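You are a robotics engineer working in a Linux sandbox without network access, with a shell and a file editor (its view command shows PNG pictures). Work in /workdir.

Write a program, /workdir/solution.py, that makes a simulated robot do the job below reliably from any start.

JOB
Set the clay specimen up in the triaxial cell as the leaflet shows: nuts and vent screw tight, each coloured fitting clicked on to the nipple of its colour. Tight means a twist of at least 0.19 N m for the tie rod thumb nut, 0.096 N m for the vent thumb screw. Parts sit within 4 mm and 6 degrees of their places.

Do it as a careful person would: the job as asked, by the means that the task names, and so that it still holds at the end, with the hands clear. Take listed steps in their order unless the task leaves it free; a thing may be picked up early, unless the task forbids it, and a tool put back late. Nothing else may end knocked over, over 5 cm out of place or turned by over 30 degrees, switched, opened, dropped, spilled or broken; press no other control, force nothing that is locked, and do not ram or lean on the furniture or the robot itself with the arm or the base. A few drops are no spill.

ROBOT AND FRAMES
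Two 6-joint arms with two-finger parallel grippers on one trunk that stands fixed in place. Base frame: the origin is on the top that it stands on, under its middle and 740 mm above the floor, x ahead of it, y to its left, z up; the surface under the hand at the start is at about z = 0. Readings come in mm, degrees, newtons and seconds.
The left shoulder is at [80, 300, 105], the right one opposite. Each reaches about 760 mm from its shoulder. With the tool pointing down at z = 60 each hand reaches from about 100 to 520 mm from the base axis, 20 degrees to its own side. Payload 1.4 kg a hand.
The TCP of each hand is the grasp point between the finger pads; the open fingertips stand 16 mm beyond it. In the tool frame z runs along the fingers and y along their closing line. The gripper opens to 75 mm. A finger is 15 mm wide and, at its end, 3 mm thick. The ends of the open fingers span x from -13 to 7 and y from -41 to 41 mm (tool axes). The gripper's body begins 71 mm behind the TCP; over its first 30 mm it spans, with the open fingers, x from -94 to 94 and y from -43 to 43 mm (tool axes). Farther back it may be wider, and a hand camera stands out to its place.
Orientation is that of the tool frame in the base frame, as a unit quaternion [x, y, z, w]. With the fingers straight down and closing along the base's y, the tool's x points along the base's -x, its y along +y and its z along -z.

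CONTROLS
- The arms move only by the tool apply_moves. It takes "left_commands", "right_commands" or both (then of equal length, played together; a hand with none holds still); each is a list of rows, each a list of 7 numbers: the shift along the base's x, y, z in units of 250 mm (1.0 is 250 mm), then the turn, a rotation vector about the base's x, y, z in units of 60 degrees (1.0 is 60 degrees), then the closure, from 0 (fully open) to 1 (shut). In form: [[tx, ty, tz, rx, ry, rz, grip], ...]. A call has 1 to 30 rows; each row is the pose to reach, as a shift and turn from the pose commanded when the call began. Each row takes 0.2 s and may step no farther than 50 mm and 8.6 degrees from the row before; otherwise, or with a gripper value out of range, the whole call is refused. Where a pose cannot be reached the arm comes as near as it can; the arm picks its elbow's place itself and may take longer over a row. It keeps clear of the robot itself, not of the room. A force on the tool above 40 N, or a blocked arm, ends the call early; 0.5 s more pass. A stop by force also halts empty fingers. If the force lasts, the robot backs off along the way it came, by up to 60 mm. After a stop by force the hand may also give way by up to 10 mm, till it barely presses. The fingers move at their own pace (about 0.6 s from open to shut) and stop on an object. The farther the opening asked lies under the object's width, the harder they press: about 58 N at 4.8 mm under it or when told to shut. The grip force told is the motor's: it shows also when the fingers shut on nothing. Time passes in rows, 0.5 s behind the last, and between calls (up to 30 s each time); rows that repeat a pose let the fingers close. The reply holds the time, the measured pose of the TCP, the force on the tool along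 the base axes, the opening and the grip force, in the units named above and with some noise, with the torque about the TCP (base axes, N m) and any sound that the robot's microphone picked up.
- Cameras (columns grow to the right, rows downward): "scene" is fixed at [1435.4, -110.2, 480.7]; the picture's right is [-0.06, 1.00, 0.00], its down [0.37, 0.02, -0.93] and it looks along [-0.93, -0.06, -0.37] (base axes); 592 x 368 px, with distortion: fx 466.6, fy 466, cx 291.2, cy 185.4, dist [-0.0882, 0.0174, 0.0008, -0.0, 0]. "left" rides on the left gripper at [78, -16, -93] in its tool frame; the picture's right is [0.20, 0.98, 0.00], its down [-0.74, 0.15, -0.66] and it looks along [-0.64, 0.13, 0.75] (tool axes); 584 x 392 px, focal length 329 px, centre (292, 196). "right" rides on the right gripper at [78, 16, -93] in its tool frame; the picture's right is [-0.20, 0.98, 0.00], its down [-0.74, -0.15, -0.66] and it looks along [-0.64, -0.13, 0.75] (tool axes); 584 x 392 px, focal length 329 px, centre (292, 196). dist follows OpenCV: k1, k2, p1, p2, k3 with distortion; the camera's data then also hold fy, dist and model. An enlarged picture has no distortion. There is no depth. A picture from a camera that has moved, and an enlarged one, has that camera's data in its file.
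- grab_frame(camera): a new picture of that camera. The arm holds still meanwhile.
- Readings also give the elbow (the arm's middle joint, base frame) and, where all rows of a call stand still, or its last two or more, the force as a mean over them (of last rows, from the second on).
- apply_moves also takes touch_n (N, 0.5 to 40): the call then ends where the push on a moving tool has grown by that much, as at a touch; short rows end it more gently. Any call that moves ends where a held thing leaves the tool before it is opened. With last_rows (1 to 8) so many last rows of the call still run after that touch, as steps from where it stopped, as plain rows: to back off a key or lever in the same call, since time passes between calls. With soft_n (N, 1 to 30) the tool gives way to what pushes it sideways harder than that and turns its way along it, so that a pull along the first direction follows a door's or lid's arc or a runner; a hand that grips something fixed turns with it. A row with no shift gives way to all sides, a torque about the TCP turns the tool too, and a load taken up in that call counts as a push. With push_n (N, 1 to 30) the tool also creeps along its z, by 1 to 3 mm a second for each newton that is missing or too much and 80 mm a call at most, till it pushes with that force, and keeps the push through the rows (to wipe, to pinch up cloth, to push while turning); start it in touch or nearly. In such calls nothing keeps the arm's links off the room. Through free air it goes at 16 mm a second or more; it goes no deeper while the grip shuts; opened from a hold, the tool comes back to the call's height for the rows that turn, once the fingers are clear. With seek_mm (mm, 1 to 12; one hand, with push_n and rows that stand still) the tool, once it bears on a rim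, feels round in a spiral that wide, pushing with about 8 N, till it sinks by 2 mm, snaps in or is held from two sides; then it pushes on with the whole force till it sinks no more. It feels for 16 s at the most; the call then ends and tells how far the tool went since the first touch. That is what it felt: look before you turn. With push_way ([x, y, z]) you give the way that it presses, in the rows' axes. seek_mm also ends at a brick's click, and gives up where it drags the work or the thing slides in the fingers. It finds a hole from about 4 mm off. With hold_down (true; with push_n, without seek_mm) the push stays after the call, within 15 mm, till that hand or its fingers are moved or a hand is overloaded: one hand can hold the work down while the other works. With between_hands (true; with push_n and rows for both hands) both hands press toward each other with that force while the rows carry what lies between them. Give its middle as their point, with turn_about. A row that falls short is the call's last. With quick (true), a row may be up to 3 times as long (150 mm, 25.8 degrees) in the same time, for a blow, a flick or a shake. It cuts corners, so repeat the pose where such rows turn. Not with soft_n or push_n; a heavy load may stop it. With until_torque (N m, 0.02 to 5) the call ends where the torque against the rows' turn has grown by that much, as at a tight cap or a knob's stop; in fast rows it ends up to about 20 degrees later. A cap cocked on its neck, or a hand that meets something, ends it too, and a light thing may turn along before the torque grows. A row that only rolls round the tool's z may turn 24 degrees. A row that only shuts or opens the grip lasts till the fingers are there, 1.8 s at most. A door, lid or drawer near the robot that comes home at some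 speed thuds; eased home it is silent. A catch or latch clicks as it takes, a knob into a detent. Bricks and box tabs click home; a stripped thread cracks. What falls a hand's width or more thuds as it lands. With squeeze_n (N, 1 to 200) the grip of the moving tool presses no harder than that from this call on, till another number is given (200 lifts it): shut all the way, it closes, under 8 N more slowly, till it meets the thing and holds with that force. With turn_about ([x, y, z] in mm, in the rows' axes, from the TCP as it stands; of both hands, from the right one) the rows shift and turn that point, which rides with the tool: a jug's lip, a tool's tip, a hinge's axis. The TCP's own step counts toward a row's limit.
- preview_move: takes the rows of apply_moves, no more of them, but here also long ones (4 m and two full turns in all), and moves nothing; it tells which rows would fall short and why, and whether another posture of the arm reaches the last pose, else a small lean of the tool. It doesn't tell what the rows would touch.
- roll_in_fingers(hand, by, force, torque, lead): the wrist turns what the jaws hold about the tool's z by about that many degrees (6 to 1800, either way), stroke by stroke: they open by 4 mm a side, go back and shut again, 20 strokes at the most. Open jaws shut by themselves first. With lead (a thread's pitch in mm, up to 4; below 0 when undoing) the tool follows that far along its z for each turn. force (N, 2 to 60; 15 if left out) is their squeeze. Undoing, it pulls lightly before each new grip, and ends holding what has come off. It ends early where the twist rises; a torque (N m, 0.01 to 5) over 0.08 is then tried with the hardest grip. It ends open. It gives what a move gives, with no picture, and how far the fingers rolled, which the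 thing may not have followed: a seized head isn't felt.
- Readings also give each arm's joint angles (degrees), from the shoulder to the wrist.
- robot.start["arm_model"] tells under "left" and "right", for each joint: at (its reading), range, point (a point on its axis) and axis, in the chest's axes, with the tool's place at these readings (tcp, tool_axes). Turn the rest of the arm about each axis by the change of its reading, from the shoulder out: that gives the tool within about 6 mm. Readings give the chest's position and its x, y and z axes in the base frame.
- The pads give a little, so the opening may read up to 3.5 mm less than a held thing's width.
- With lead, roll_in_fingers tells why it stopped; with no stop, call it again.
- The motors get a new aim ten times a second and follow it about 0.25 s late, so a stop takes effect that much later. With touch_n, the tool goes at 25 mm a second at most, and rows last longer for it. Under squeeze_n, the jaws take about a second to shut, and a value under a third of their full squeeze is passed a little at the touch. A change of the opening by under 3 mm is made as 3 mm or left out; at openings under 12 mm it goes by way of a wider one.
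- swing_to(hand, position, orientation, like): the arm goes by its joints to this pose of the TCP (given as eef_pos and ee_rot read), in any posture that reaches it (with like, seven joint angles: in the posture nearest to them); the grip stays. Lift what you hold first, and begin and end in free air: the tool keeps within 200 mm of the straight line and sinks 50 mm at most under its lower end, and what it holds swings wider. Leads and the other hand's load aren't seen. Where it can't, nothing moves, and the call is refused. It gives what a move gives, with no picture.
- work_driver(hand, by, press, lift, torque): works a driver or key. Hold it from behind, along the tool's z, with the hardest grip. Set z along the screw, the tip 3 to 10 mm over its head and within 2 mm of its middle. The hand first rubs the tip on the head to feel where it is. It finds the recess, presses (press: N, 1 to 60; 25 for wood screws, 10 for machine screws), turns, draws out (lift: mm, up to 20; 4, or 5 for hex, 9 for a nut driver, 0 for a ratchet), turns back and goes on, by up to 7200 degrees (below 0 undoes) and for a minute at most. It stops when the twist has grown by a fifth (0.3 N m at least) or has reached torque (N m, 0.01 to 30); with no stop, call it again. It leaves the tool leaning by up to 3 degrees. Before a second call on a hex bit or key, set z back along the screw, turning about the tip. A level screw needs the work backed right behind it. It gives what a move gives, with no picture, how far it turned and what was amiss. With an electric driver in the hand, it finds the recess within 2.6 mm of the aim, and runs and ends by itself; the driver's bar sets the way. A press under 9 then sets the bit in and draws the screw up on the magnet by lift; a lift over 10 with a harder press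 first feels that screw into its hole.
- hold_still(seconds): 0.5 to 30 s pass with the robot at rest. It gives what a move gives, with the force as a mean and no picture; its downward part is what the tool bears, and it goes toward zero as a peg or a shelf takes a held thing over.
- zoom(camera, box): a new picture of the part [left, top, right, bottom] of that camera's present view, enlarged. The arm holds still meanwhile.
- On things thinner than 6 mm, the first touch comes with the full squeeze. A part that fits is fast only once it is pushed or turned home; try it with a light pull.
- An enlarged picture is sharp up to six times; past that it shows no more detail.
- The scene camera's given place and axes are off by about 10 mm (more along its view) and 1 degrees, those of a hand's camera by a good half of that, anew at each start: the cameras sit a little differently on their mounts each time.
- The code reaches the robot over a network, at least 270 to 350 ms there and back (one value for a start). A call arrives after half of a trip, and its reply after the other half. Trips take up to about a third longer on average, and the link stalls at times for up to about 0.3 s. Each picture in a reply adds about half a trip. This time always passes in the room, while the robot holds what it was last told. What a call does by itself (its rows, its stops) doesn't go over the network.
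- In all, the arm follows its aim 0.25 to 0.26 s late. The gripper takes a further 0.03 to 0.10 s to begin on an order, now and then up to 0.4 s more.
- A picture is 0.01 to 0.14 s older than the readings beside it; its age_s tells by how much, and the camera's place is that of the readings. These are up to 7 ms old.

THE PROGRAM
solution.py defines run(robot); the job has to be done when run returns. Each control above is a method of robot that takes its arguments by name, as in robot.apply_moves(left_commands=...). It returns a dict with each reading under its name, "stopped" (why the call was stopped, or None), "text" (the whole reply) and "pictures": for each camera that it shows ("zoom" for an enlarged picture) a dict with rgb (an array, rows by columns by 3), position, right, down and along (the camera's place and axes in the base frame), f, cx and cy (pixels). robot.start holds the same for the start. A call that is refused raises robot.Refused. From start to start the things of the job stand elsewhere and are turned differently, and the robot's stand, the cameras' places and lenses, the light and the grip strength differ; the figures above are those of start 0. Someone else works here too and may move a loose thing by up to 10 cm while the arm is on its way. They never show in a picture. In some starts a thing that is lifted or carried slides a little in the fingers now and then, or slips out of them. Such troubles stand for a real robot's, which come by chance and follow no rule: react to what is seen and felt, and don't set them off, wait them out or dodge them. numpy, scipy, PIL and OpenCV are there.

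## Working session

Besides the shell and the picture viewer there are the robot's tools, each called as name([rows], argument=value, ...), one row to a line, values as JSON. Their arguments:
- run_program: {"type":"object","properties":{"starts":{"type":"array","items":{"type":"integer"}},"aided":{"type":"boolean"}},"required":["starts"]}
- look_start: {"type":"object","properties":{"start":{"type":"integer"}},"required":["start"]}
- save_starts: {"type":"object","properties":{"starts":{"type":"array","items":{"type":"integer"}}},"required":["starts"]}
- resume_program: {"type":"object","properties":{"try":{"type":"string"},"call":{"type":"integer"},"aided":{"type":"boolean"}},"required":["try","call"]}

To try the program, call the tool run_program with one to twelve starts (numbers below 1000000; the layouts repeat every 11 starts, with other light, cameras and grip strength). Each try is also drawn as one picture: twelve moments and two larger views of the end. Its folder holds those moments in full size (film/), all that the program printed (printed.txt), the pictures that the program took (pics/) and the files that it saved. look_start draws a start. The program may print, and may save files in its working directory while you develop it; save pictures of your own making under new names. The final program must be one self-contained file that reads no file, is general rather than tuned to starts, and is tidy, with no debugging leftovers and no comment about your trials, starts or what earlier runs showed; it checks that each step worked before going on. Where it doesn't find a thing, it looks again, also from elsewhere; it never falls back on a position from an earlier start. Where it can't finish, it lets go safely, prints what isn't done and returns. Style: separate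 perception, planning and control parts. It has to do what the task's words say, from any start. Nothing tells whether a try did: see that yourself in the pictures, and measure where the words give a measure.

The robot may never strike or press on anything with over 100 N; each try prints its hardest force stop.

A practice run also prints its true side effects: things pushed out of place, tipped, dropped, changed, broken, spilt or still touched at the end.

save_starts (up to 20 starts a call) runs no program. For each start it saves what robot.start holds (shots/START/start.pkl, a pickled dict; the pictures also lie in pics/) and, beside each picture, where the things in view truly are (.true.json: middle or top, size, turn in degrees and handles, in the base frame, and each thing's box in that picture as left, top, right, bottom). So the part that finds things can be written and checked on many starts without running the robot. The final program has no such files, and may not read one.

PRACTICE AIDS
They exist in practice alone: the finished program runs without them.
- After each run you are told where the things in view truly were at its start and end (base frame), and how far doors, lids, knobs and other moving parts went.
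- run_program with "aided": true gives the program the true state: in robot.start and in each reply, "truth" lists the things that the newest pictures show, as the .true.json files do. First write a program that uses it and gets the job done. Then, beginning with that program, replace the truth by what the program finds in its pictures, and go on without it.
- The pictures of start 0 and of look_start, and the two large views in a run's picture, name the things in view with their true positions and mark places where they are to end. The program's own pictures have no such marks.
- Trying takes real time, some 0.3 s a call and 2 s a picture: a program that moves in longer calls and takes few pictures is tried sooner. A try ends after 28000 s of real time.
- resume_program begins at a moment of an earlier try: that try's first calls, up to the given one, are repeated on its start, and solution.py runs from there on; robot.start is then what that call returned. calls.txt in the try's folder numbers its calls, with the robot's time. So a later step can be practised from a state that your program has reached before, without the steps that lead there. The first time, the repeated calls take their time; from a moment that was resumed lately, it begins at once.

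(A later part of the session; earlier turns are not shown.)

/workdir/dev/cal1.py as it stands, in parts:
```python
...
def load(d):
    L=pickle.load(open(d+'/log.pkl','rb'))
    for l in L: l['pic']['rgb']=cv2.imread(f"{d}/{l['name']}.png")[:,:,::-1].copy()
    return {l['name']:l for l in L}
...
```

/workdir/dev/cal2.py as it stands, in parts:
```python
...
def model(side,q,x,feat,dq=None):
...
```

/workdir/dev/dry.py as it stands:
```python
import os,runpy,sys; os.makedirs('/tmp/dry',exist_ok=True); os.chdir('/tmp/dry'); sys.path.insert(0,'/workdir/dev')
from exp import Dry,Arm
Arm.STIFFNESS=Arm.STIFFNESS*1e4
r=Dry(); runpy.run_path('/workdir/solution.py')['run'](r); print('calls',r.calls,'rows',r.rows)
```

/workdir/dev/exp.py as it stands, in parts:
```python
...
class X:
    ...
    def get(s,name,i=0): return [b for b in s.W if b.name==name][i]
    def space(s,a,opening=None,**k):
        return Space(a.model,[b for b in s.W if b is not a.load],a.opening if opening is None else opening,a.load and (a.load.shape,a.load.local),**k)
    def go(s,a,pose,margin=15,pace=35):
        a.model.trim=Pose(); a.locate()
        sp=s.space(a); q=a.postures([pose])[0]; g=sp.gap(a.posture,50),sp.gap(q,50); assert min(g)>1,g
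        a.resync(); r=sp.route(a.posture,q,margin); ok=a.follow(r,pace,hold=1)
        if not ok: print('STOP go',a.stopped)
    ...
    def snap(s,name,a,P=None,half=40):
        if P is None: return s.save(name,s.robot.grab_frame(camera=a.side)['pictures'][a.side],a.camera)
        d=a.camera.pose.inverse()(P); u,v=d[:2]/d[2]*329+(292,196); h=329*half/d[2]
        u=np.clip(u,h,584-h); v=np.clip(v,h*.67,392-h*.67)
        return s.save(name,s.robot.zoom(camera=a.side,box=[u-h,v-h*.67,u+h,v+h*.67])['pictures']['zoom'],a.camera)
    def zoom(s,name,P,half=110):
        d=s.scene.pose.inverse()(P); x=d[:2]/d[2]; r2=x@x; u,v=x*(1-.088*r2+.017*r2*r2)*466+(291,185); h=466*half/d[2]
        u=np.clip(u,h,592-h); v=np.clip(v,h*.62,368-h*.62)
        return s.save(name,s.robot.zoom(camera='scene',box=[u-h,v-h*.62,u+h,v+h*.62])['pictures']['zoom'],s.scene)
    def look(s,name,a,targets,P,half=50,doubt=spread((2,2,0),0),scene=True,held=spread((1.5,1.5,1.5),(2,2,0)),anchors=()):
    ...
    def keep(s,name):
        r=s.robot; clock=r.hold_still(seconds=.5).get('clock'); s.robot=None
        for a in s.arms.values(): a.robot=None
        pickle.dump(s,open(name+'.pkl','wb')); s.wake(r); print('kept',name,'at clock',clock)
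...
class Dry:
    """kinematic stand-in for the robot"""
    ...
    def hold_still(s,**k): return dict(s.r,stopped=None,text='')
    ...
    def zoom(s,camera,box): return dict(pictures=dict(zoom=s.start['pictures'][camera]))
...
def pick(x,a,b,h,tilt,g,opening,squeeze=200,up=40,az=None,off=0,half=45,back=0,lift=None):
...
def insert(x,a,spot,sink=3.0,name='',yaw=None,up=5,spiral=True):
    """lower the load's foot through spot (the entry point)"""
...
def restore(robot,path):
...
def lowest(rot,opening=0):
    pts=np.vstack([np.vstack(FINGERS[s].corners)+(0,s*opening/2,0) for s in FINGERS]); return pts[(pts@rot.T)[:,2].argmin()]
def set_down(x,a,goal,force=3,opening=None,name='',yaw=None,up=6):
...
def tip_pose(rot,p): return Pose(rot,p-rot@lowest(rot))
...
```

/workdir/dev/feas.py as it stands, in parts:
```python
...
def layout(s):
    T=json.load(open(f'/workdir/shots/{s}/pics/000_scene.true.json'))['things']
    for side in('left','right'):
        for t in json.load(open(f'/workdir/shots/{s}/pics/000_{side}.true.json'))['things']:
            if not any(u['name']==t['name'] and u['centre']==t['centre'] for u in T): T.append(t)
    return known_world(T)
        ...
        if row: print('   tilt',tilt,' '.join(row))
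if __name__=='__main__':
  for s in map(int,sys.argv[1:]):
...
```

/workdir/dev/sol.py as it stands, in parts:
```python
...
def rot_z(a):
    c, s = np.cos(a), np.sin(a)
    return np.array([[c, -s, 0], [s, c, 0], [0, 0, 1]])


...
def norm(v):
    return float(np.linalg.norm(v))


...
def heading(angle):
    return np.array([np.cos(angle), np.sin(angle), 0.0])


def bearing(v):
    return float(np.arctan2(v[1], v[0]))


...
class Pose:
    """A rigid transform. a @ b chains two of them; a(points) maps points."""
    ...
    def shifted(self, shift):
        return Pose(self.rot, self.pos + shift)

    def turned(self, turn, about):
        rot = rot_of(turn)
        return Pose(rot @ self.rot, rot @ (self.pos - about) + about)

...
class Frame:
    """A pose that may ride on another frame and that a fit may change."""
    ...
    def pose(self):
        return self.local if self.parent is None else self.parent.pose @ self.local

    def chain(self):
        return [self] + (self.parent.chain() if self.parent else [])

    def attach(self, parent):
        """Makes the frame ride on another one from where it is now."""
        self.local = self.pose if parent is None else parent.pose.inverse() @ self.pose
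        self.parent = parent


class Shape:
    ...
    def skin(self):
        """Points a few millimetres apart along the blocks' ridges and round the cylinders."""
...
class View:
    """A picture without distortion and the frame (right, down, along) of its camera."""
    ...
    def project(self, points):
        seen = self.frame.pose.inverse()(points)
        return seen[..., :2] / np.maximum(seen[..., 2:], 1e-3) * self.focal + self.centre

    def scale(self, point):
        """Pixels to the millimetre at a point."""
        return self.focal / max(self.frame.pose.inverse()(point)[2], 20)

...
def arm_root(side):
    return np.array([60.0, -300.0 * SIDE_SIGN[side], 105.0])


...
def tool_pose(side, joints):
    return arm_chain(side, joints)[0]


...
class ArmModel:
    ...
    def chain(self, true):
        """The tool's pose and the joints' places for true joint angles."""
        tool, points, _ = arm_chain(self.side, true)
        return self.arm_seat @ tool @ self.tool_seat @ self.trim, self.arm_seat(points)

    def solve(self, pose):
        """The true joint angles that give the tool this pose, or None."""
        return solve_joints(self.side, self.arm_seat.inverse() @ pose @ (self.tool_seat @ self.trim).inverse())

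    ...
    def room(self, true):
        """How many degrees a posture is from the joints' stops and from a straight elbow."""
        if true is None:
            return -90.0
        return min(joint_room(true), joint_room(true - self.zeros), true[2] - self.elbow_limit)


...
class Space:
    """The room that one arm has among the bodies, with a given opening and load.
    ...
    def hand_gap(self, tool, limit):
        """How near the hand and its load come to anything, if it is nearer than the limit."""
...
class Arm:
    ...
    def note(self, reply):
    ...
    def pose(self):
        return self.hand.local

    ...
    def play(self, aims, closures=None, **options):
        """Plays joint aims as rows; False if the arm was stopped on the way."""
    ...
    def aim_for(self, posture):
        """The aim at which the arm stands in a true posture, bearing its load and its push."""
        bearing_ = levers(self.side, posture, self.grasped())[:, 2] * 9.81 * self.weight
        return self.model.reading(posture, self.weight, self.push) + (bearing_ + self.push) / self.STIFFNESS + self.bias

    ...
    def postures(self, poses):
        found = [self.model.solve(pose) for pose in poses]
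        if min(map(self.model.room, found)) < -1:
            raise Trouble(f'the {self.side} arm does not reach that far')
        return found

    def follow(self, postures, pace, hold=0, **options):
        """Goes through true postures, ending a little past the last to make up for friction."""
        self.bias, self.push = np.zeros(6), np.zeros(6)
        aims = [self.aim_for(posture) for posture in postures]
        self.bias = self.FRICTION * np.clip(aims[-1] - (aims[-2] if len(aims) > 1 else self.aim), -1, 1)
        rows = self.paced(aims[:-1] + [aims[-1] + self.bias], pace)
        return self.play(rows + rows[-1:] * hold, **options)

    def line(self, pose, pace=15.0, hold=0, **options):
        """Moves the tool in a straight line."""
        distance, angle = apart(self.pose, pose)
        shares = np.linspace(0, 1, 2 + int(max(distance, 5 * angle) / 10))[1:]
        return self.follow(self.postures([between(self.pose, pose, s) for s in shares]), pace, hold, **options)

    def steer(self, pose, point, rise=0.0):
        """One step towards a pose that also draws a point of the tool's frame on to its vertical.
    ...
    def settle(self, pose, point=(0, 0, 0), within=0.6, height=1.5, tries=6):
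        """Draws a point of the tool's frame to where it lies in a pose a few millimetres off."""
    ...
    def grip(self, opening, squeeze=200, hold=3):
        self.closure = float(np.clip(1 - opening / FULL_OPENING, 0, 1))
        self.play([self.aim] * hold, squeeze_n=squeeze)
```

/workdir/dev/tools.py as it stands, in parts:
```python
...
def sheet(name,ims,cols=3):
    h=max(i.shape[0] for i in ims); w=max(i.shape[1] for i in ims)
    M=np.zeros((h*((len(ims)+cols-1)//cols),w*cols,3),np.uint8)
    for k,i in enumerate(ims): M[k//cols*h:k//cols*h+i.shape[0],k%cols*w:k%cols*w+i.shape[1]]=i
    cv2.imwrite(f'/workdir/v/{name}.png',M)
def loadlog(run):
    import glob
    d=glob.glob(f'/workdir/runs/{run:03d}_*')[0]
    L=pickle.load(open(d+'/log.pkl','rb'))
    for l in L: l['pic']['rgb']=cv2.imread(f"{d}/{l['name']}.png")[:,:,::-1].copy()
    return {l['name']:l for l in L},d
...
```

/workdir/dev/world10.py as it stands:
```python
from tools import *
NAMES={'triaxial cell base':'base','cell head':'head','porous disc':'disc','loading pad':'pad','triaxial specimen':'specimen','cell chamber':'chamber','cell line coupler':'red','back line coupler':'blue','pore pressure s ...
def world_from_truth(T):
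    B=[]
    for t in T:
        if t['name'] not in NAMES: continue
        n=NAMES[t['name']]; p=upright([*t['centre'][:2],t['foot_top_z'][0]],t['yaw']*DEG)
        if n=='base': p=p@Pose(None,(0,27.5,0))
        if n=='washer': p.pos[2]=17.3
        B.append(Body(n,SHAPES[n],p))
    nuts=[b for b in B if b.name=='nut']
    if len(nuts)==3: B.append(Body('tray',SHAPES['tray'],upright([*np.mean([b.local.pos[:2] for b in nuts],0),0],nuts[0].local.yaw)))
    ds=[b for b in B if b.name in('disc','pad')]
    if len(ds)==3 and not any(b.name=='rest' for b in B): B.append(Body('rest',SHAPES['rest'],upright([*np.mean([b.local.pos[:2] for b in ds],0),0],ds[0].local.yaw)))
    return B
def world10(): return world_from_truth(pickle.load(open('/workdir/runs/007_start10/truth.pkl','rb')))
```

View /workdir/v/a.png

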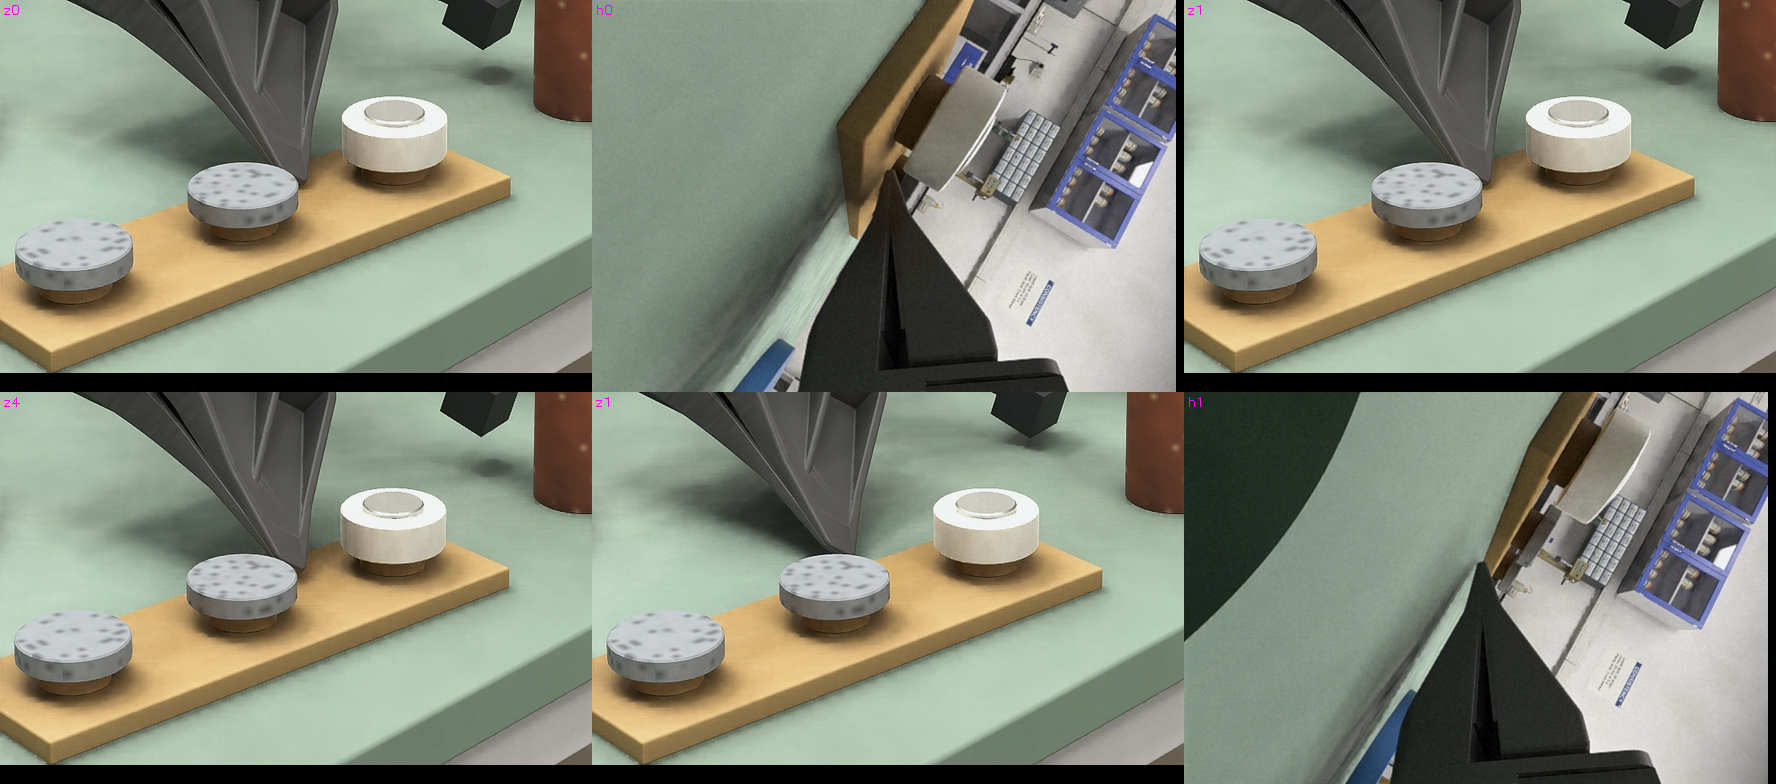

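```bash
cd /workdir; cat > solution.py <<'E'
import sys; sys.path.insert(0,'/workdir/dev')
from exp import *
def run(robot):
    x=restore(robot,'024_start10/s3'); a=x.R; rest=x.get('rest')
    a.line(a.pose.shifted((-20,0,40)),10)
    p=rest.pose((108,22,3)); R=aim(-3,63)@rot_z(62*DEG); P=lowest(R); T=tip_pose(R,p)
    print('gap',x.space(a).gap(a.model.solve(T),20),a.model.room(a.model.solve(T)))
    a.line(T.shifted(UP*40),10); a.line(T.shifted(UP*8),6); a.settle(T.shifted(UP*8),P)
    for h in range(6,-1,-2): a.steer(T.shifted(UP*h),P)
    print('down',a.pose(P)-p); x.zoom('z0',p,105); x.snap('h0',a)
    d=-rest.pose.rot[:,0]
    for k,s in enumerate(range(3,31,3)):
        a.play([a.aim_for(a.postures([T.shifted(d*s)])[0])]*2); print(s,a.pose(P)-p-d*s,a.force,a.lag,a.stopped)
        if k%3==0: x.zoom(f'z{1+k//3}',p,105)
E
OMP_NUM_THREADS=1 timeout 300 python3 dev/dry.py | head -3
```

```text
gap 0.46291072178428117 29.041681849351008
down [-0.   -0.01 -1.52]
3 [-0.35  1.09 -1.63] [ 1.5 -0.1  0.6] [ 0.  0. -0. -0.  0.  0.] None
```

resume_program(try="024_start10", call=199)

```text
start 10: the program ran to its end; ended at 323 s after 26 calls; force stops 0; side effects: tx rest is still touched; picture: runs/026_start10/film.png
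truly, at the start (base frame, mm): triaxial cell base middle [409.0, -94.0, 99.0], turned 145.0 degrees; porous disc middle [815.0, -264.0, 20.0], turned 128.0 degrees; porous disc middle [772.0, -209.0, 20.0], turned 128.0 degrees; triaxial specimen middle [648.0, -73.0, 38.0], turned 166.0 degrees; loading pad middle [729.0, -154.0, 24.0], turned 128.0 degrees; cell chamber middle [545.0, -268.0, 71.0], turned 119.0 degrees; cell head middle [668.0, -375.0, 18.0], turned 141.0 degrees; loading ram middle [123.0, 129.0, 53.0], turned 121.0 degrees; tie rod thumb nut middle [217.0, -26.0, 16.0], turned 121.0 degrees; tie rod thumb nut middle [186.0, 25.0, 16.0], turned 121.0 degrees; tie rod thumb nut middle [155.0, 76.0, 16.0], turned 121.0 degrees; vent thumb screw middle [183.0, 166.0, 35.0], turned 121.0 degrees; cell line coupler middle [400.0, 222.0, 17.0], turned 120.0 degrees; back line coupler middle [493.0, 89.0, 17.0], turned 119.0 degrees; pore pressure sensor middle [453.0, 174.0, 25.0], turned 161.0 degrees; leaflet middle [466.0, -519.0, 133.0], turned 124.0 degrees
truly, at the end (base frame, mm): triaxial cell base middle [409.0, -94.0, 99.0], turned 145.0 degrees; porous disc middle [818.0, -266.0, 20.0], turned 128.0 degrees; porous disc middle [774.0, -211.0, 20.0], turned 128.0 degrees; triaxial specimen middle [648.0, -73.0, 38.0], turned 166.0 degrees; loading pad middle [731.0, -156.0, 24.0], turned 128.0 degrees; cell chamber middle [384.0, 118.0, 71.0], turned 166.0 degrees; cell head middle [668.0, -375.0, 18.0], turned 141.0 degrees; loading ram middle [123.0, 129.0, 53.0], turned 121.0 degrees; tie rod thumb nut middle [217.0, -26.0, 16.0], turned 121.0 degrees; tie rod thumb nut middle [186.0, 25.0, 16.0], turned 121.0 degrees; tie rod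 thumb nut middle [155.0, 76.0, 16.0], turned 121.0 degrees; vent thumb screw middle [183.0, 166.0, 35.0], turned 121.0 degrees; cell line coupler middle [494.0, -64.0, 44.0], turned 86.0 degrees; back line coupler middle [452.0, -34.0, 44.0], turned 110.0 degrees; pore pressure sensor middle [410.0, -4.0, 52.0], turned 141.0 degrees; disc rest middle [774.0, -211.0, 8.0], turned 128.0 degrees
gap 0.46291072178428117 29.041681849351008
down [0.47 0.86 0.97]
3 [-1.24  3.05 -0.28] [-5.  -1.7  1.6] [-0.1   0.48 -0.3   0.4  -0.06 -0.01] None
6 [-1.29  5.36  0.01] [-0.8 -0.3  0.9] [-0.27  0.43 -0.27  0.56 -0.04 -0.11] None
9 [-0.6   5.48  1.51] [-2.   0.   1.5] [-0.26  0.47 -0.26  0.78 -0.03 -0.22] None
12 [-0.13  6.42  3.03] [-0.7 -0.8  1.4] [-0.35  0.53 -0.23  0.94 -0.08 -0.17] None
15 [1.45 5.94 4.8 ] [-2.2  0.   0.6] [-0.26  0.45  0.01  1.15 -0.03 -0.22] None
18 [0.92 6.48 4.7 ] [-2.4 -1.4 -0.1] [-0.3   0.53 -0.22  1.33  0.02 -0.22] None
21 [0.64 6.5  4.57] [-1.6 -1.1 -0.4] [-0.31  0.57 -0.31  1.37  0.03 -0.1 ] None
24 [0.92 6.43 4.6 ] [-1.9 -0.1  1.3] [-0.32  0.52 -0.11  1.12 -0.03 -0.11] None
27 [1.54 6.62 4.74] [-1.8 -0.4  1.2] [-0.36  0.41  0.04  1.19 -0.17 -0.09] None
30 [1.48 7.26 4.72] [-1.9 -0.9  0.2] [-0.41  0.4   0.04  1.22 -0.17 -0.12] None
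```

```bash
cd /workdir; cat > dev/top.py <<'E'
from feas import *
def topview(W,sc=0.62,title='',extra=()):
    im=np.full((int(900*sc),int(1000*sc),3),255,np.uint8)
    px=lambda p:(int((330-p[1])*sc),int((900-p[0])*sc))
    for r in (500,600,700): cv2.circle(im,px((60,-300)),int(r*sc),(200,200,200),1,cv2.LINE_AA)
    cv2.circle(im,px((60,300)),int(600*sc),(200,230,200),1,cv2.LINE_AA)
    def put(sh,pose,col):
        for c in sh.corners:
            P=np.array([px(p) for p in pose(c)]); cv2.polylines(im,[cv2.convexHull(P)],True,col,1,cv2.LINE_AA)
        for x,y,r,f,t,_ in sh.drums:
            for z in (f,t): cv2.circle(im,px(pose((x,y,z))),int(r*sc+.5),col,1,cv2.LINE_AA)
    for b in W: put(b.shape,b.pose,dict(specimen=(0,0,200),chamber=(200,150,0),head=(255,0,0),rest=(0,140,220),red=(0,0,255),blue=(255,0,0),yellow=(0,190,190)).get(b.name,(0,0,0)))
    for sh,pose in extra: put(sh,pose,(200,0,200))
    cv2.putText(im,title,(5,20),0,.6,(0,0,0),1); return im
if __name__=='__main__':
    ims=[]
    for s in range(11):
        W=layout(s); ims.append(topview(W,.47,str(s))); g=lambda n:[b for b in W if b.name==n]
        rest=g('rest')[0]; r=lambda p:round(norm((p-arm_root('right'))[:2]))
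        print(s,'yaw',round(rest.pose.yaw/DEG),'radial',round(bearing(rest.pose.pos-arm_root('right'))/DEG),'pad,disc,disc',[r(rest.pose((x,0,0))) for x in (70,0,-70)],'corners near/far',r(rest.pose((100,30,0))),r(rest.pose((100,-30,0))),'far end',r(rest.pose((-100,0,0))),'spec',r(g('specimen')[0].pose.pos),'head',r(g('head')[0].pose.pos),'cham',r(g('chamber')[0].pose.pos))
    sheet('a',ims,4)
E
cd dev; OMP_NUM_THREADS=1 timeout 300 python3 top.py
```

```text
0 yaw 145 radial 8 pad,disc,disc [628, 678, 731] corners near/far 586 631 far end 755 spec 535 head 622 cham 448
1 yaw 143 radial 11 pad,disc,disc [639, 684, 732] corners near/far 597 646 far end 754 spec 533 head 612 cham 441
2 yaw 120 radial 7 pad,disc,disc [665, 689, 719] corners near/far 628 686 far end 734 spec 632 head 586 cham 491
3 yaw 117 radial 4 pad,disc,disc [659, 683, 713] corners near/far 621 679 far end 728 spec 634 head 595 cham 497
4 yaw 140 radial 9 pad,disc,disc [597, 641, 688] corners near/far 555 605 far end 710 spec 612 head 585 cham 522
5 yaw 133 radial 8 pad,disc,disc [624, 661, 703] corners near/far 583 637 far end 723 spec 616 head 607 cham 513
6 yaw 134 radial 11 pad,disc,disc [630, 665, 706] corners near/far 590 644 far end 725 spec 579 head 610 cham 410
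7 yaw 144 radial 5 pad,disc,disc [634, 685, 740] corners near/far 591 635 far end 764 spec 628 head 604 cham 481
8 yaw 108 radial 7 pad,disc,disc [667, 677, 694] corners near/far 635 695 far end 703 spec 590 head 560 cham 496
9 yaw 129 radial 6 pad,disc,disc [667, 702, 742] corners near/far 627 681 far end 761 spec 625 head 601 cham 450
10 yaw 128 radial 7 pad,disc,disc [685, 718, 756] corners near/far 645 700 far end 774 spec 630 head 613 cham 486
```

View /workdir/v/a.png

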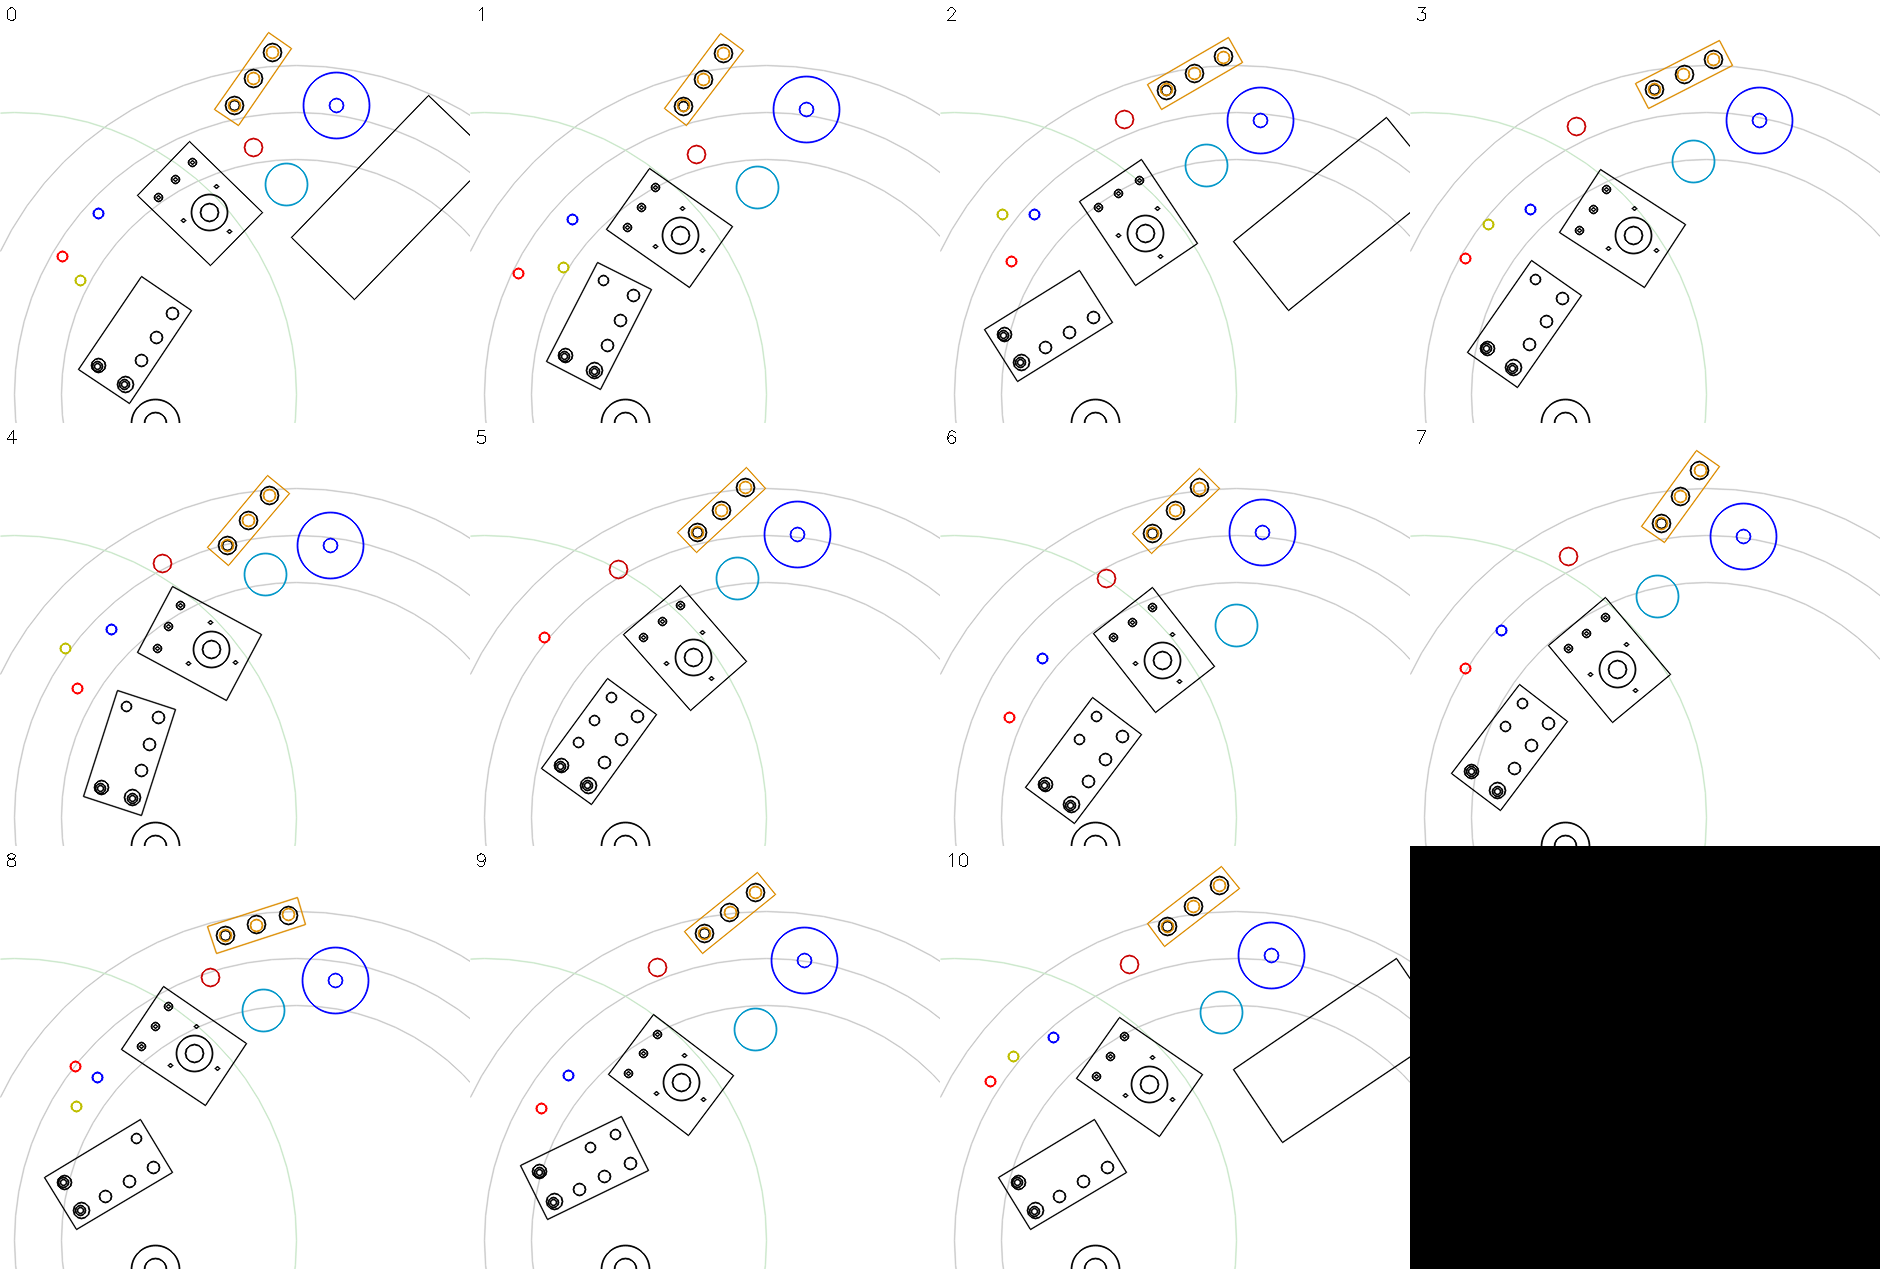

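```bash
cd /workdir; cat > /tmp/t1.py <<'E'
import sys; sys.path.insert(0,'/workdir/dev')
from exp import *
x=restore(Dry(),'024_start10/s3'); a=x.R; rest=x.get('rest')
sp=Space(a.model,[x.get('trunk')],0,by_hand=[None])
root=arm_root('right')*(1,1,0)
for roll in (-112,-100,-90,-80,-70,-60,70,90,110):
  for dl in (0,-15,-30):
    best=(0,)
    for tilt in range(40,80,2):
        R=aim(15+dl,tilt)@rot_z(roll*DEG)
        for r in range(740,600,-2):
            T=tip_pose(R,root+r*heading(15*DEG)); q=a.model.solve(T)
            if a.model.room(q)>=0: break
        else: continue
        low=T(PALMS['right'].skin)[:,2].min(); lowf=min((T@Pose(None,(0,0,0)))(FINGERS[s].skin[FINGERS[s].skin[:,2]<-20])[:,2].min() for s in FINGERS)
        if low>5: best=max(best,(r,tilt,round(low),round(lowf),q.round().tolist()))
    print(roll,dl,best)
E
OMP_NUM_THREADS=1 timeout 300 python3 /tmp/t1.py
```

```text
-112 0 (664, 42, 8, 10, [18.0, 59.0, 61.0, 20.0, 92.0, -109.0])
-112 -15 (644, 42, 8, 10, [22.0, 58.0, 61.0, 22.0, 104.0, -95.0])
-112 -30 (614, 42, 8, 10, [25.0, 58.0, 61.0, 28.0, 115.0, -79.0])
-100 0 (678, 48, 8, 10, [19.0, 60.0, 61.0, 12.0, 92.0, -97.0])
-100 -15 (660, 48, 8, 10, [22.0, 60.0, 61.0, 14.0, 106.0, -84.0])
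-100 -30 (626, 48, 8, 10, [25.0, 59.0, 61.0, 20.0, 118.0, -70.0])
-90 0 (700, 56, 7, 8, [20.0, 63.0, 61.0, 1.0, 93.0, -87.0])
-90 -15 (676, 56, 7, 8, [24.0, 63.0, 61.0, 4.0, 109.0, -76.0])
-90 -30 (638, 56, 7, 8, [27.0, 62.0, 61.0, 10.0, 123.0, -63.0])
-80 0 (700, 58, 5, 12, [20.0, 63.0, 61.0, -1.0, 93.0, -77.0])
-80 -15 (678, 58, 5, 12, [23.0, 63.0, 60.0, 2.0, 109.0, -66.0])
-80 -30 (640, 58, 5, 12, [27.0, 62.0, 61.0, 8.0, 124.0, -54.0])
-70 0 (702, 60, 5, 11, [19.0, 64.0, 61.0, -3.0, 93.0, -67.0])
-70 -15 (680, 60, 5, 11, [23.0, 63.0, 61.0, -1.0, 109.0, -57.0])
-70 -30 (644, 60, 5, 11, [27.0, 62.0, 61.0, 5.0, 124.0, -46.0])
-60 0 (678, 54, 9, 16, [19.0, 60.0, 61.0, 6.0, 92.0, -57.0])
-60 -15 (658, 54, 9, 16, [22.0, 60.0, 61.0, 8.0, 107.0, -46.0])
-60 -30 (626, 54, 9, 16, [25.0, 59.0, 61.0, 14.0, 121.0, -33.0])
70 0 (704, 60, 5, 11, [10.0, 64.0, 60.0, -4.0, 86.0, 68.0])
70 -15 (710, 60, 5, 11, [14.0, 63.0, 61.0, -4.0, 103.0, 78.0])
70 -30 (702, 60, 5, 11, [19.0, 63.0, 61.0, 1.0, 119.0, 89.0])
90 0 (702, 56, 7, 8, [10.0, 64.0, 60.0, 0.0, 86.0, 88.0])
90 -15 (710, 56, 7, 8, [14.0, 64.0, 61.0, 1.0, 102.0, 98.0])
90 -30 (702, 56, 7, 8, [18.0, 63.0, 61.0, 6.0, 118.0, 111.0])
110 0 (672, 44, 6, 9, [11.0, 60.0, 61.0, 16.0, 88.0, 108.0])
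110 -15 (0,)
110 -30 (0,)
```

```bash
cd /workdir; cat >> dev/exp.py <<'E'
def hook_pose(corner,az,depth=6,tilt=55,roll=-90):
    R=aim(az,tilt)@rot_z(roll*DEG); P=np.array([6.2,0,15.4]); low=lowest(R); 
    T=Pose(R,(0,0,0)); f=heading(az*DEG); tip=R@P; z=(R@low)[2]
    pos=corner+f*depth-tip; pos[2]=-z
    return Pose(R,pos)
E
cat > solution.py <<'E'
import sys; sys.path.insert(0,'/workdir/dev')
from exp import *
def run(robot):
    x=restore(robot,'024_start10/s3'); a=x.R; rest=x.get('rest'); a.model.elbow_limit-=4
    a.line(a.pose.shifted((-40,0,50)),10)
    for b in (x.get('pad'),x.get('disc'),x.get('disc',1)): b.attach(rest)
    c=rest.pose((100,-30,0)); az=22
    T=hook_pose(c,az,7); side=heading((az+90)*DEG); S=T.shifted(side*7); P=lowest(T.rot)
    print('gap',x.space(a,by_hand=[None]).gap(a.model.solve(S),20),a.model.room(a.model.solve(S)))
    x.go(a,S.shifted(UP*40-20*heading(az*DEG)),10,20)
    x.look('rest',a,[],rest.pose((70,0,15)),60,anchors=[rest,x.get('pad'),x.get('disc',1)])
    a.line(S.shifted(UP*12),6); a.settle(S.shifted(UP*12),P)
    for h in range(10,-7,-2): a.steer(S.shifted(UP*h),P)
    print('down',a.pose(P)-S(P)); x.zoom('z0',c,105); x.snap('h0',a); x.keep('s4')
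    B=rest.pose; poses=[]
    for k in range(36):
        B=B.turned(UP*DEG,B((-100,0,0))); B=B@Pose(None,(-3.5*np.interp(k,[0,12,25],[.5,.3,.1]),0,0))
        c=B((100,-30,0))
        for az in np.arange(az-1.5,az+3,.5):
            T=hook_pose(c,az,7).shifted(-4*UP)
            if a.model.room(a.model.solve(T))>2: break
        poses.append(T)
    for k in range(0,36,9):
        a.follow(a.postures(poses[k:k+9]),4); print(k,az,a.pose(P)-poses[k+8](P),a.force,a.stopped); x.zoom(f'z{1+k//9}',a.pose(P)+(30,-30,0),130)
    print('want',B.pos,B.yaw/DEG)
    a.line(a.pose.shifted(UP*30+10*side),10); x.zoom('z5',a.pose(P)+(30,-30,-30),130)
E
OMP_NUM_THREADS=1 timeout 300 python3 dev/dry.py | head -30
```

```text
gap -16.736466263912185 2.953445186931198Traceback (most recent call last):
  File "/workdir/dev/dry.py", line 4, in <module>
    r=Dry(); runpy.run_path('/workdir/solution.py')['run'](r); print('calls',r.calls,'rows',r.rows)
             ~~~~~~~~~~~~~~~~~~~~~~~~~~~~~~~~~~~~~~~~~~~~~^^^
  File "/workdir/solution.py", line 10, in run
    x.go(a,S.shifted(UP*40-20*heading(az*DEG)),10,20)
    ~~~~^^^^^^^^^^^^^^^^^^^^^^^^^^^^^^^^^^^^^^^^^^^^^
  File "/workdir/dev/exp.py", line 26, in go
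    sp=s.space(a); q=a.postures([pose])[0]; g=sp.gap(a.posture,50),sp.gap(q,50); assert min(g)>1,g
                                                                                        ^^^^^^^^
AssertionError: (np.float64(31.66242471971261), np.float64(-15.526217178890207))
```

resume_program(try="024_start10", call=199)

```text
start 10: the program crashed; ended at 294 s after 1 calls; force stops 0; side effects: none; picture: runs/027_start10/film.png
truly, at the start (base frame, mm): triaxial cell base middle [409.0, -94.0, 99.0], turned 145.0 degrees; porous disc middle [815.0, -264.0, 20.0], turned 128.0 degrees; porous disc middle [772.0, -209.0, 20.0], turned 128.0 degrees; triaxial specimen middle [648.0, -73.0, 38.0], turned 166.0 degrees; loading pad middle [729.0, -154.0, 24.0], turned 128.0 degrees; cell chamber middle [545.0, -268.0, 71.0], turned 119.0 degrees; cell head middle [668.0, -375.0, 18.0], turned 141.0 degrees; loading ram middle [123.0, 129.0, 53.0], turned 121.0 degrees; tie rod thumb nut middle [217.0, -26.0, 16.0], turned 121.0 degrees; tie rod thumb nut middle [186.0, 25.0, 16.0], turned 121.0 degrees; tie rod thumb nut middle [155.0, 76.0, 16.0], turned 121.0 degrees; vent thumb screw middle [183.0, 166.0, 35.0], turned 121.0 degrees; cell line coupler middle [400.0, 222.0, 17.0], turned 120.0 degrees; back line coupler middle [493.0, 89.0, 17.0], turned 119.0 degrees; pore pressure sensor middle [453.0, 174.0, 25.0], turned 161.0 degrees; leaflet middle [466.0, -519.0, 133.0], turned 124.0 degrees
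truly, at the end (base frame, mm): triaxial cell base middle [409.0, -94.0, 99.0], turned 145.0 degrees; porous disc middle [815.0, -264.0, 20.0], turned 128.0 degrees; porous disc middle [772.0, -209.0, 20.0], turned 128.0 degrees; triaxial specimen middle [648.0, -73.0, 38.0], turned 166.0 degrees; loading pad middle [729.0, -154.0, 24.0], turned 128.0 degrees; cell chamber middle [384.0, 118.0, 71.0], turned 166.0 degrees; cell head middle [668.0, -375.0, 18.0], turned 141.0 degrees; loading ram middle [123.0, 129.0, 53.0], turned 121.0 degrees; tie rod thumb nut middle [217.0, -26.0, 16.0], turned 121.0 degrees; tie rod thumb nut middle [186.0, 25.0, 16.0], turned 121.0 degrees; tie rod thumb nut middle [155.0, 76.0, 16.0], turned 121.0 degrees; vent thumb screw middle [183.0, 166.0, 35.0], turned 121.0 degrees; cell line coupler middle [494.0, -64.0, 44.0], turned 86.0 degrees; back line coupler middle [452.0, -34.0, 44.0], turned 110.0 degrees; pore pressure sensor middle [410.0, -4.0, 52.0], turned 141.0 degrees; disc rest middle [772.0, -209.0, 8.0], turned 128.0 degrees
gap -16.736466263912185 2.953445186931198
Traceback (most recent call last):
  File "solution.py", line 10, in run
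    x.go(a,S.shifted(UP*40-20*heading(az*DEG)),10,20)
    ~~~~^^^^^^^^^^^^^^^^^^^^^^^^^^^^^^^^^^^^^^^^^^^^^
  File "/workdir/dev/exp.py", line 26, in go
    sp=s.space(a); q=a.postures([pose])[0]; g=sp.gap(a.posture,50),sp.gap(q,50); assert min(g)>1,g
                                                                                        ^^^^^^^^
AssertionError: (np.float64(29.101074260020848), np.float64(-15.526217178890207))
```

```bash
cd /workdir; cat > solution.py <<'E'
import sys; sys.path.insert(0,'/workdir/dev')
from exp import *
def run(robot):
    x=restore(robot,'024_start10/s3'); a=x.R; rest=x.get('rest'); a.model.elbow_limit-=4
    a.line(a.pose.shifted((-40,0,50)),10)
    sp=x.get('specimen')
    az=pick(x,a,sp,55,55,(0,0,3),56,squeeze=6,up=45,back=15,half=55,lift=40); a.weight=.16
    goal=np.array([500,60,0.]); T=a.pose.turned(UP*17*DEG,a.pose.pos); T=T.shifted(goal+UP*15-(T@sp.local).pos)
    x.go(a,T,10,25); x.look('sp',a,[],goal+UP*40,60)
    set_down(x,a,goal,force=1.5,opening=60,name='spec'); a.line(a.pose.shifted(UP*50-25*heading(az*DEG)),10); x.zoom('sp2',goal+UP*40)
    a.grip(0)
    for b in (x.get('pad'),x.get('disc'),x.get('disc',1)): b.attach(rest)
    c=rest.pose((100,-30,0)); az=22
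    T=hook_pose(c,az,7); side=heading((az+90)*DEG); S=T.shifted(side*7); P=lowest(T.rot)
    print('gap',x.space(a,by_hand=[None]).gap(a.model.solve(S),20),a.model.room(a.model.solve(S)))
    x.go(a,S.shifted(UP*40-20*heading(az*DEG)),10,20)
    x.look('rest',a,[],rest.pose((70,0,15)),60,anchors=[rest,x.get('pad'),x.get('disc',1)])
    a.line(S.shifted(UP*12),6); a.settle(S.shifted(UP*12),P)
    for h in range(10,-7,-2): a.steer(S.shifted(UP*h),P)
    print('down',a.pose(P)-S(P)); x.zoom('z0',c,105); x.snap('h0',a); x.keep('s4')
    B=rest.pose; poses=[]
    for k in range(36):
        B=B.turned(UP*DEG,B((-100,0,0))); B=B@Pose(None,(-3.5*np.interp(k,[0,12,25],[.5,.3,.1]),0,0))
        c=B((100,-30,0))
        for az in np.arange(az-1.5,az+3,.5):
            T=hook_pose(c,az,7).shifted(-4*UP)
            if a.model.room(a.model.solve(T))>2: break
        poses.append(T)
    for k in range(0,36,9):
        a.follow(a.postures(poses[k:k+9]),4); print(k,az,a.pose(P)-poses[k+8](P),a.force,a.stopped); x.zoom(f'z{1+k//9}',a.pose(P)+(30,-30,0),130)
    print('want',B.pos,B.yaw/DEG)
    a.line(a.pose.shifted(UP*30+10*side),10); x.zoom('z5',a.pose(P)+(30,-30,-30),130)
E
OMP_NUM_THREADS=1 timeout 300 python3 dev/dry.py | cut -c1-200
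```

```text
  best az [ 1.07 40.   24.85  3.93]
at specimen pos [646.48 -74.68  56.12] err [ 0.36 -0.1  -0.6 ] [ 0.15 -0.01  0.1 ] lag [ 0. -0.  0. -0.  0.  0.] F [ 1.5 -0.1  0.6] T [0.01 0.01 0.  ] w 56.0 0.0 
gripped pos [646.48 -74.68  56.12] err [ 0.36 -0.1  -0.6 ] [ 0.15 -0.01  0.1 ] lag [ 0. -0.  0. -0.  0.  0.] F [ 1.5 -0.1  0.6] T [0.01 0.01 0.  ] w 0.0 0.0 
lifted pos [646.13 -75.03  94.19]  lag [-0. -0.  0. -0. -0.  0.] F [ 1.5 -0.1  0.6] T [0.01 0.01 0.  ] w 0.0 0.0 
 down spec [[-0.2, 0.3, 3.8], [-0.1, 0.1, 2.2], [-0.0, 0.0, 0.7], [-0.0, 0.0, -0.8], [-0.0, -0.0, -2.3]]
   pressed [-0.3   0.36 -0.05] lean 0.0170678348721928
   eased [-0.35  0.39 -0.05]
open pos [498.53  58.45  56.07] err [-0.35  0.4  -0.05] [-0.01 -0.    0.04] lag [ 0.  0.  0. -0.  0. -0.] F [ 1.5 -0.1  0.6] T [0.01 0.01 0.  ] w 60.0 0.0 
gap -18.279750737564292 3.0436040908184054Traceback (most recent call last):
  File "/workdir/dev/dry.py", line 4, in <module>
    r=Dry(); runpy.run_path('/workdir/solution.py')['run'](r); print('calls',r.calls,'rows',r.rows)
             ~~~~~~~~~~~~~~~~~~~~~~~~~~~~~~~~~~~~~~~~~~~~~^^^
  File "/workdir/solution.py", line 16, in run
    x.go(a,S.shifted(UP*40-20*heading(az*DEG)),10,20)
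    ~~~~^^^^^^^^^^^^^^^^^^^^^^^^^^^^^^^^^^^^^^^^^^^^^
  File "/workdir/dev/exp.py", line 26, in go
    sp=s.space(a); q=a.postures([pose])[0]; g=sp.gap(a.posture,50),sp.gap(q,50); assert min(g)>1,g
                                                                                        ^^^^^^^^
AssertionError: (np.float64(0.7326834706484351), np.float64(-8.765712554061281))
```

```bash
cd /workdir; cat >> dev/exp.py <<'E'
def why(x,a,T,opening=None,limit=10):
    q=a.model.solve(T); out=[('room',round(a.model.room(q),1))]
    if q is None: return out
    for b in x.W:
        if b is a.load: continue
        sp=Space(a.model,[b],a.opening if opening is None else opening,a.load and (a.load.shape,a.load.local)); movers=sp.movers
        for k,m in enumerate(movers):
            sp.movers=[(m[0],m[1],[None])]; g=sp.hand_gap(T,limit)
            if g<limit: out.append((b.name,['f+','f-','palm','load'][k],round(g,1)))
        sp.movers=[]; g=sp.gap(q,limit)
        if g<limit-.01: out.append((b.name,'links',round(g,1)))
    out.append(('palm z',round(T(PALMS[a.side].skin)[:,2].min(),1)))
    return out
E
cat > /tmp/t1.py <<'E'
import sys; sys.path.insert(0,'/workdir/dev')
from exp import *
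x=restore(Dry(),'024_start10/s3'); a=x.R; rest=x.get('rest'); a.model.elbow_limit-=4
x.W.remove(x.get('specimen')); c=rest.pose((100,-30,0)); az=22
T=hook_pose(c,az,7); print(T.pos,c,T.rot); print(why(x,a,T.shifted(7*heading((az+90)*DEG)),0))
E
OMP_NUM_THREADS=1 timeout 300 python3 /tmp/t1.py
```

```text
[ 726.55 -108.08   11.14] [ 734.07 -111.73    0.  ] [[ 0.37 -0.53  0.76]
 [-0.93 -0.21  0.31]
 [-0.   -0.82 -0.57]]
[('room', np.float64(3.0)), ('base', 'links', np.float64(-16.6)), ('rest', 'f+', np.float64(6.7)), ('rest', 'f-', np.float64(5.7)), ('palm z', np.float64(8.4))]
```

```bash
cd /workdir; cat > solution.py <<'E'
import sys; sys.path.insert(0,'/workdir/dev')
from exp import *
def run(robot):
    x=restore(robot,'024_start10/s3'); a=x.R; L=x.L
    a.line(a.pose.shifted((-40,0,60)),10)
    out=[]
    for k,q in enumerate(([80,30,110,20,90,0],[80,60,62,0,90,0],[0,20,100,60,90,0])):
        q=np.array(q,float); x.go(L,L.model.chain(q)[0]); L.note(robot.hold_still(seconds=1))
        T,pts=L.model.chain(L.posture); out.append((L.posture,pts))
        x.zoom(f'l{k}a',(pts[1]+pts[2])/2,230); x.zoom(f'l{k}b',(pts[2]+pts[4])/2,230)
    T,pts=a.model.chain(a.posture); out.append((a.posture,pts)); x.zoom('r',pts[3],230)
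    pickle.dump(out,open('pts.pkl','wb'))
E
OMP_NUM_THREADS=1 timeout 300 python3 dev/dry.py | cut -c1-200; python3 - <<'E'
import sys; sys.path.insert(0,'/workdir/dev')
from exp import *
print(tool_pose('left',[80,30,110,20,90,0]).pos,tool_pose('left',[-80,30,110,20,90,0]).pos)
E
```

```text
[128.81 -90.25 -56.29] [128.81 690.25 -56.29]Traceback (most recent call last):
  File "/workdir/dev/dry.py", line 4, in <module>
    r=Dry(); runpy.run_path('/workdir/solution.py')['run'](r); print('calls',r.calls,'rows',r.rows)
             ~~~~~~~~~~~~~~~~~~~~~~~~~~~~~~~~~~~~~~~~~~~~~^^^
  File "/workdir/solution.py", line 8, in run
    q=np.array(q,float); x.go(L,L.model.chain(q)[0]); L.note(robot.hold_still(seconds=1))
                         ~~~~^^^^^^^^^^^^^^^^^^^^^^^
  File "/workdir/dev/exp.py", line 26, in go
    sp=s.space(a); q=a.postures([pose])[0]; g=sp.gap(a.posture,50),sp.gap(q,50); assert min(g)>1,g
                                                                                        ^^^^^^^^
AssertionError: (50.0, np.float64(-73.28833889222466))
```

```bash
cd /workdir; sed -i 's/(\[80,30,110,20,90,0\],\[80,60,62,0,90,0\],\[0,20,100,60,90,0\])/([-70,10,100,40,90,0],[-60,55,62,0,90,0],[0,10,90,60,90,0])/' solution.py; OMP_NUM_THREADS=1 timeout 300 python3 dev/dry.py | cut -c1-200
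```

```text
calls 4 rows 49
```

resume_program(try="024_start10", call=199)

```text
start 10: the program ran to its end; ended at 315 s after 14 calls; force stops 0; side effects: none; picture: runs/028_start10/film.png
truly, at the start (base frame, mm): triaxial cell base middle [409.0, -94.0, 99.0], turned 145.0 degrees; porous disc middle [815.0, -264.0, 20.0], turned 128.0 degrees; porous disc middle [772.0, -209.0, 20.0], turned 128.0 degrees; triaxial specimen middle [648.0, -73.0, 38.0], turned 166.0 degrees; loading pad middle [729.0, -154.0, 24.0], turned 128.0 degrees; cell chamber middle [545.0, -268.0, 71.0], turned 119.0 degrees; cell head middle [668.0, -375.0, 18.0], turned 141.0 degrees; loading ram middle [123.0, 129.0, 53.0], turned 121.0 degrees; tie rod thumb nut middle [217.0, -26.0, 16.0], turned 121.0 degrees; tie rod thumb nut middle [186.0, 25.0, 16.0], turned 121.0 degrees; tie rod thumb nut middle [155.0, 76.0, 16.0], turned 121.0 degrees; vent thumb screw middle [183.0, 166.0, 35.0], turned 121.0 degrees; cell line coupler middle [400.0, 222.0, 17.0], turned 120.0 degrees; back line coupler middle [493.0, 89.0, 17.0], turned 119.0 degrees; pore pressure sensor middle [453.0, 174.0, 25.0], turned 161.0 degrees; leaflet middle [466.0, -519.0, 133.0], turned 124.0 degrees
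truly, at the end (base frame, mm): triaxial cell base middle [409.0, -94.0, 99.0], turned 145.0 degrees; porous disc middle [815.0, -264.0, 20.0], turned 128.0 degrees; porous disc middle [772.0, -209.0, 20.0], turned 128.0 degrees; triaxial specimen middle [648.0, -73.0, 38.0], turned 166.0 degrees; loading pad middle [729.0, -154.0, 24.0], turned 128.0 degrees; cell chamber middle [384.0, 118.0, 71.0], turned 166.0 degrees; cell head middle [668.0, -375.0, 18.0], turned 141.0 degrees; tie rod washer middle [277.0, 10.0, 19.0], turned 121.0 degrees; loading ram middle [123.0, 129.0, 53.0], turned 121.0 degrees; tie rod thumb nut middle [217.0, -26.0, 16.0], turned 121.0 degrees; tie rod thumb nut middle [186.0, 25.0, 16.0], turned 121.0 degrees; tie rod thumb nut middle [155.0, 76.0, 16.0], turned 121.0 degrees; vent thumb screw middle [183.0, 166.0, 35.0], turned 121.0 degrees; cell line coupler middle [494.0, -64.0, 44.0], turned 86.0 degrees; back line coupler middle [452.0, -34.0, 44.0], turned 110.0 degrees; pore pressure sensor middle [410.0, -4.0, 52.0], turned 141.0 degrees
```

```bash
cd /workdir; cat > /tmp/t1.py <<'E'
import sys; sys.path.insert(0,'/workdir/dev')
from exp import *
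L,d=loadlog(28); out=pickle.load(open(d+'/pts.pkl','rb')); ims=[]
for name,k in (('l0a',0),('l0b',0),('l1b',1),('l1a',1),('l2a',2),('r',3)):
    l=L[name]; v=View(l['pic'],Frame(Pose(*l['cam']))); im=v.rgb[:,:,::-1].copy(); pts=out[k][1]
    P=v.project(pts).round().astype(int)
    for a,b in zip(P[:-1],P[1:]): cv2.line(im,tuple(a.tolist()),tuple(b.tolist()),(0,0,255),1)
    for p,q in zip(P[1:5],pts[1:5]): cv2.circle(im,tuple(p.tolist()),int(30*v.scale(q)),(0,255,0),1)
    ims.append(im)
sheet('a',ims,3)
E
OMP_NUM_THREADS=1 timeout 300 python3 /tmp/t1.py
```

```text
(no output)
```

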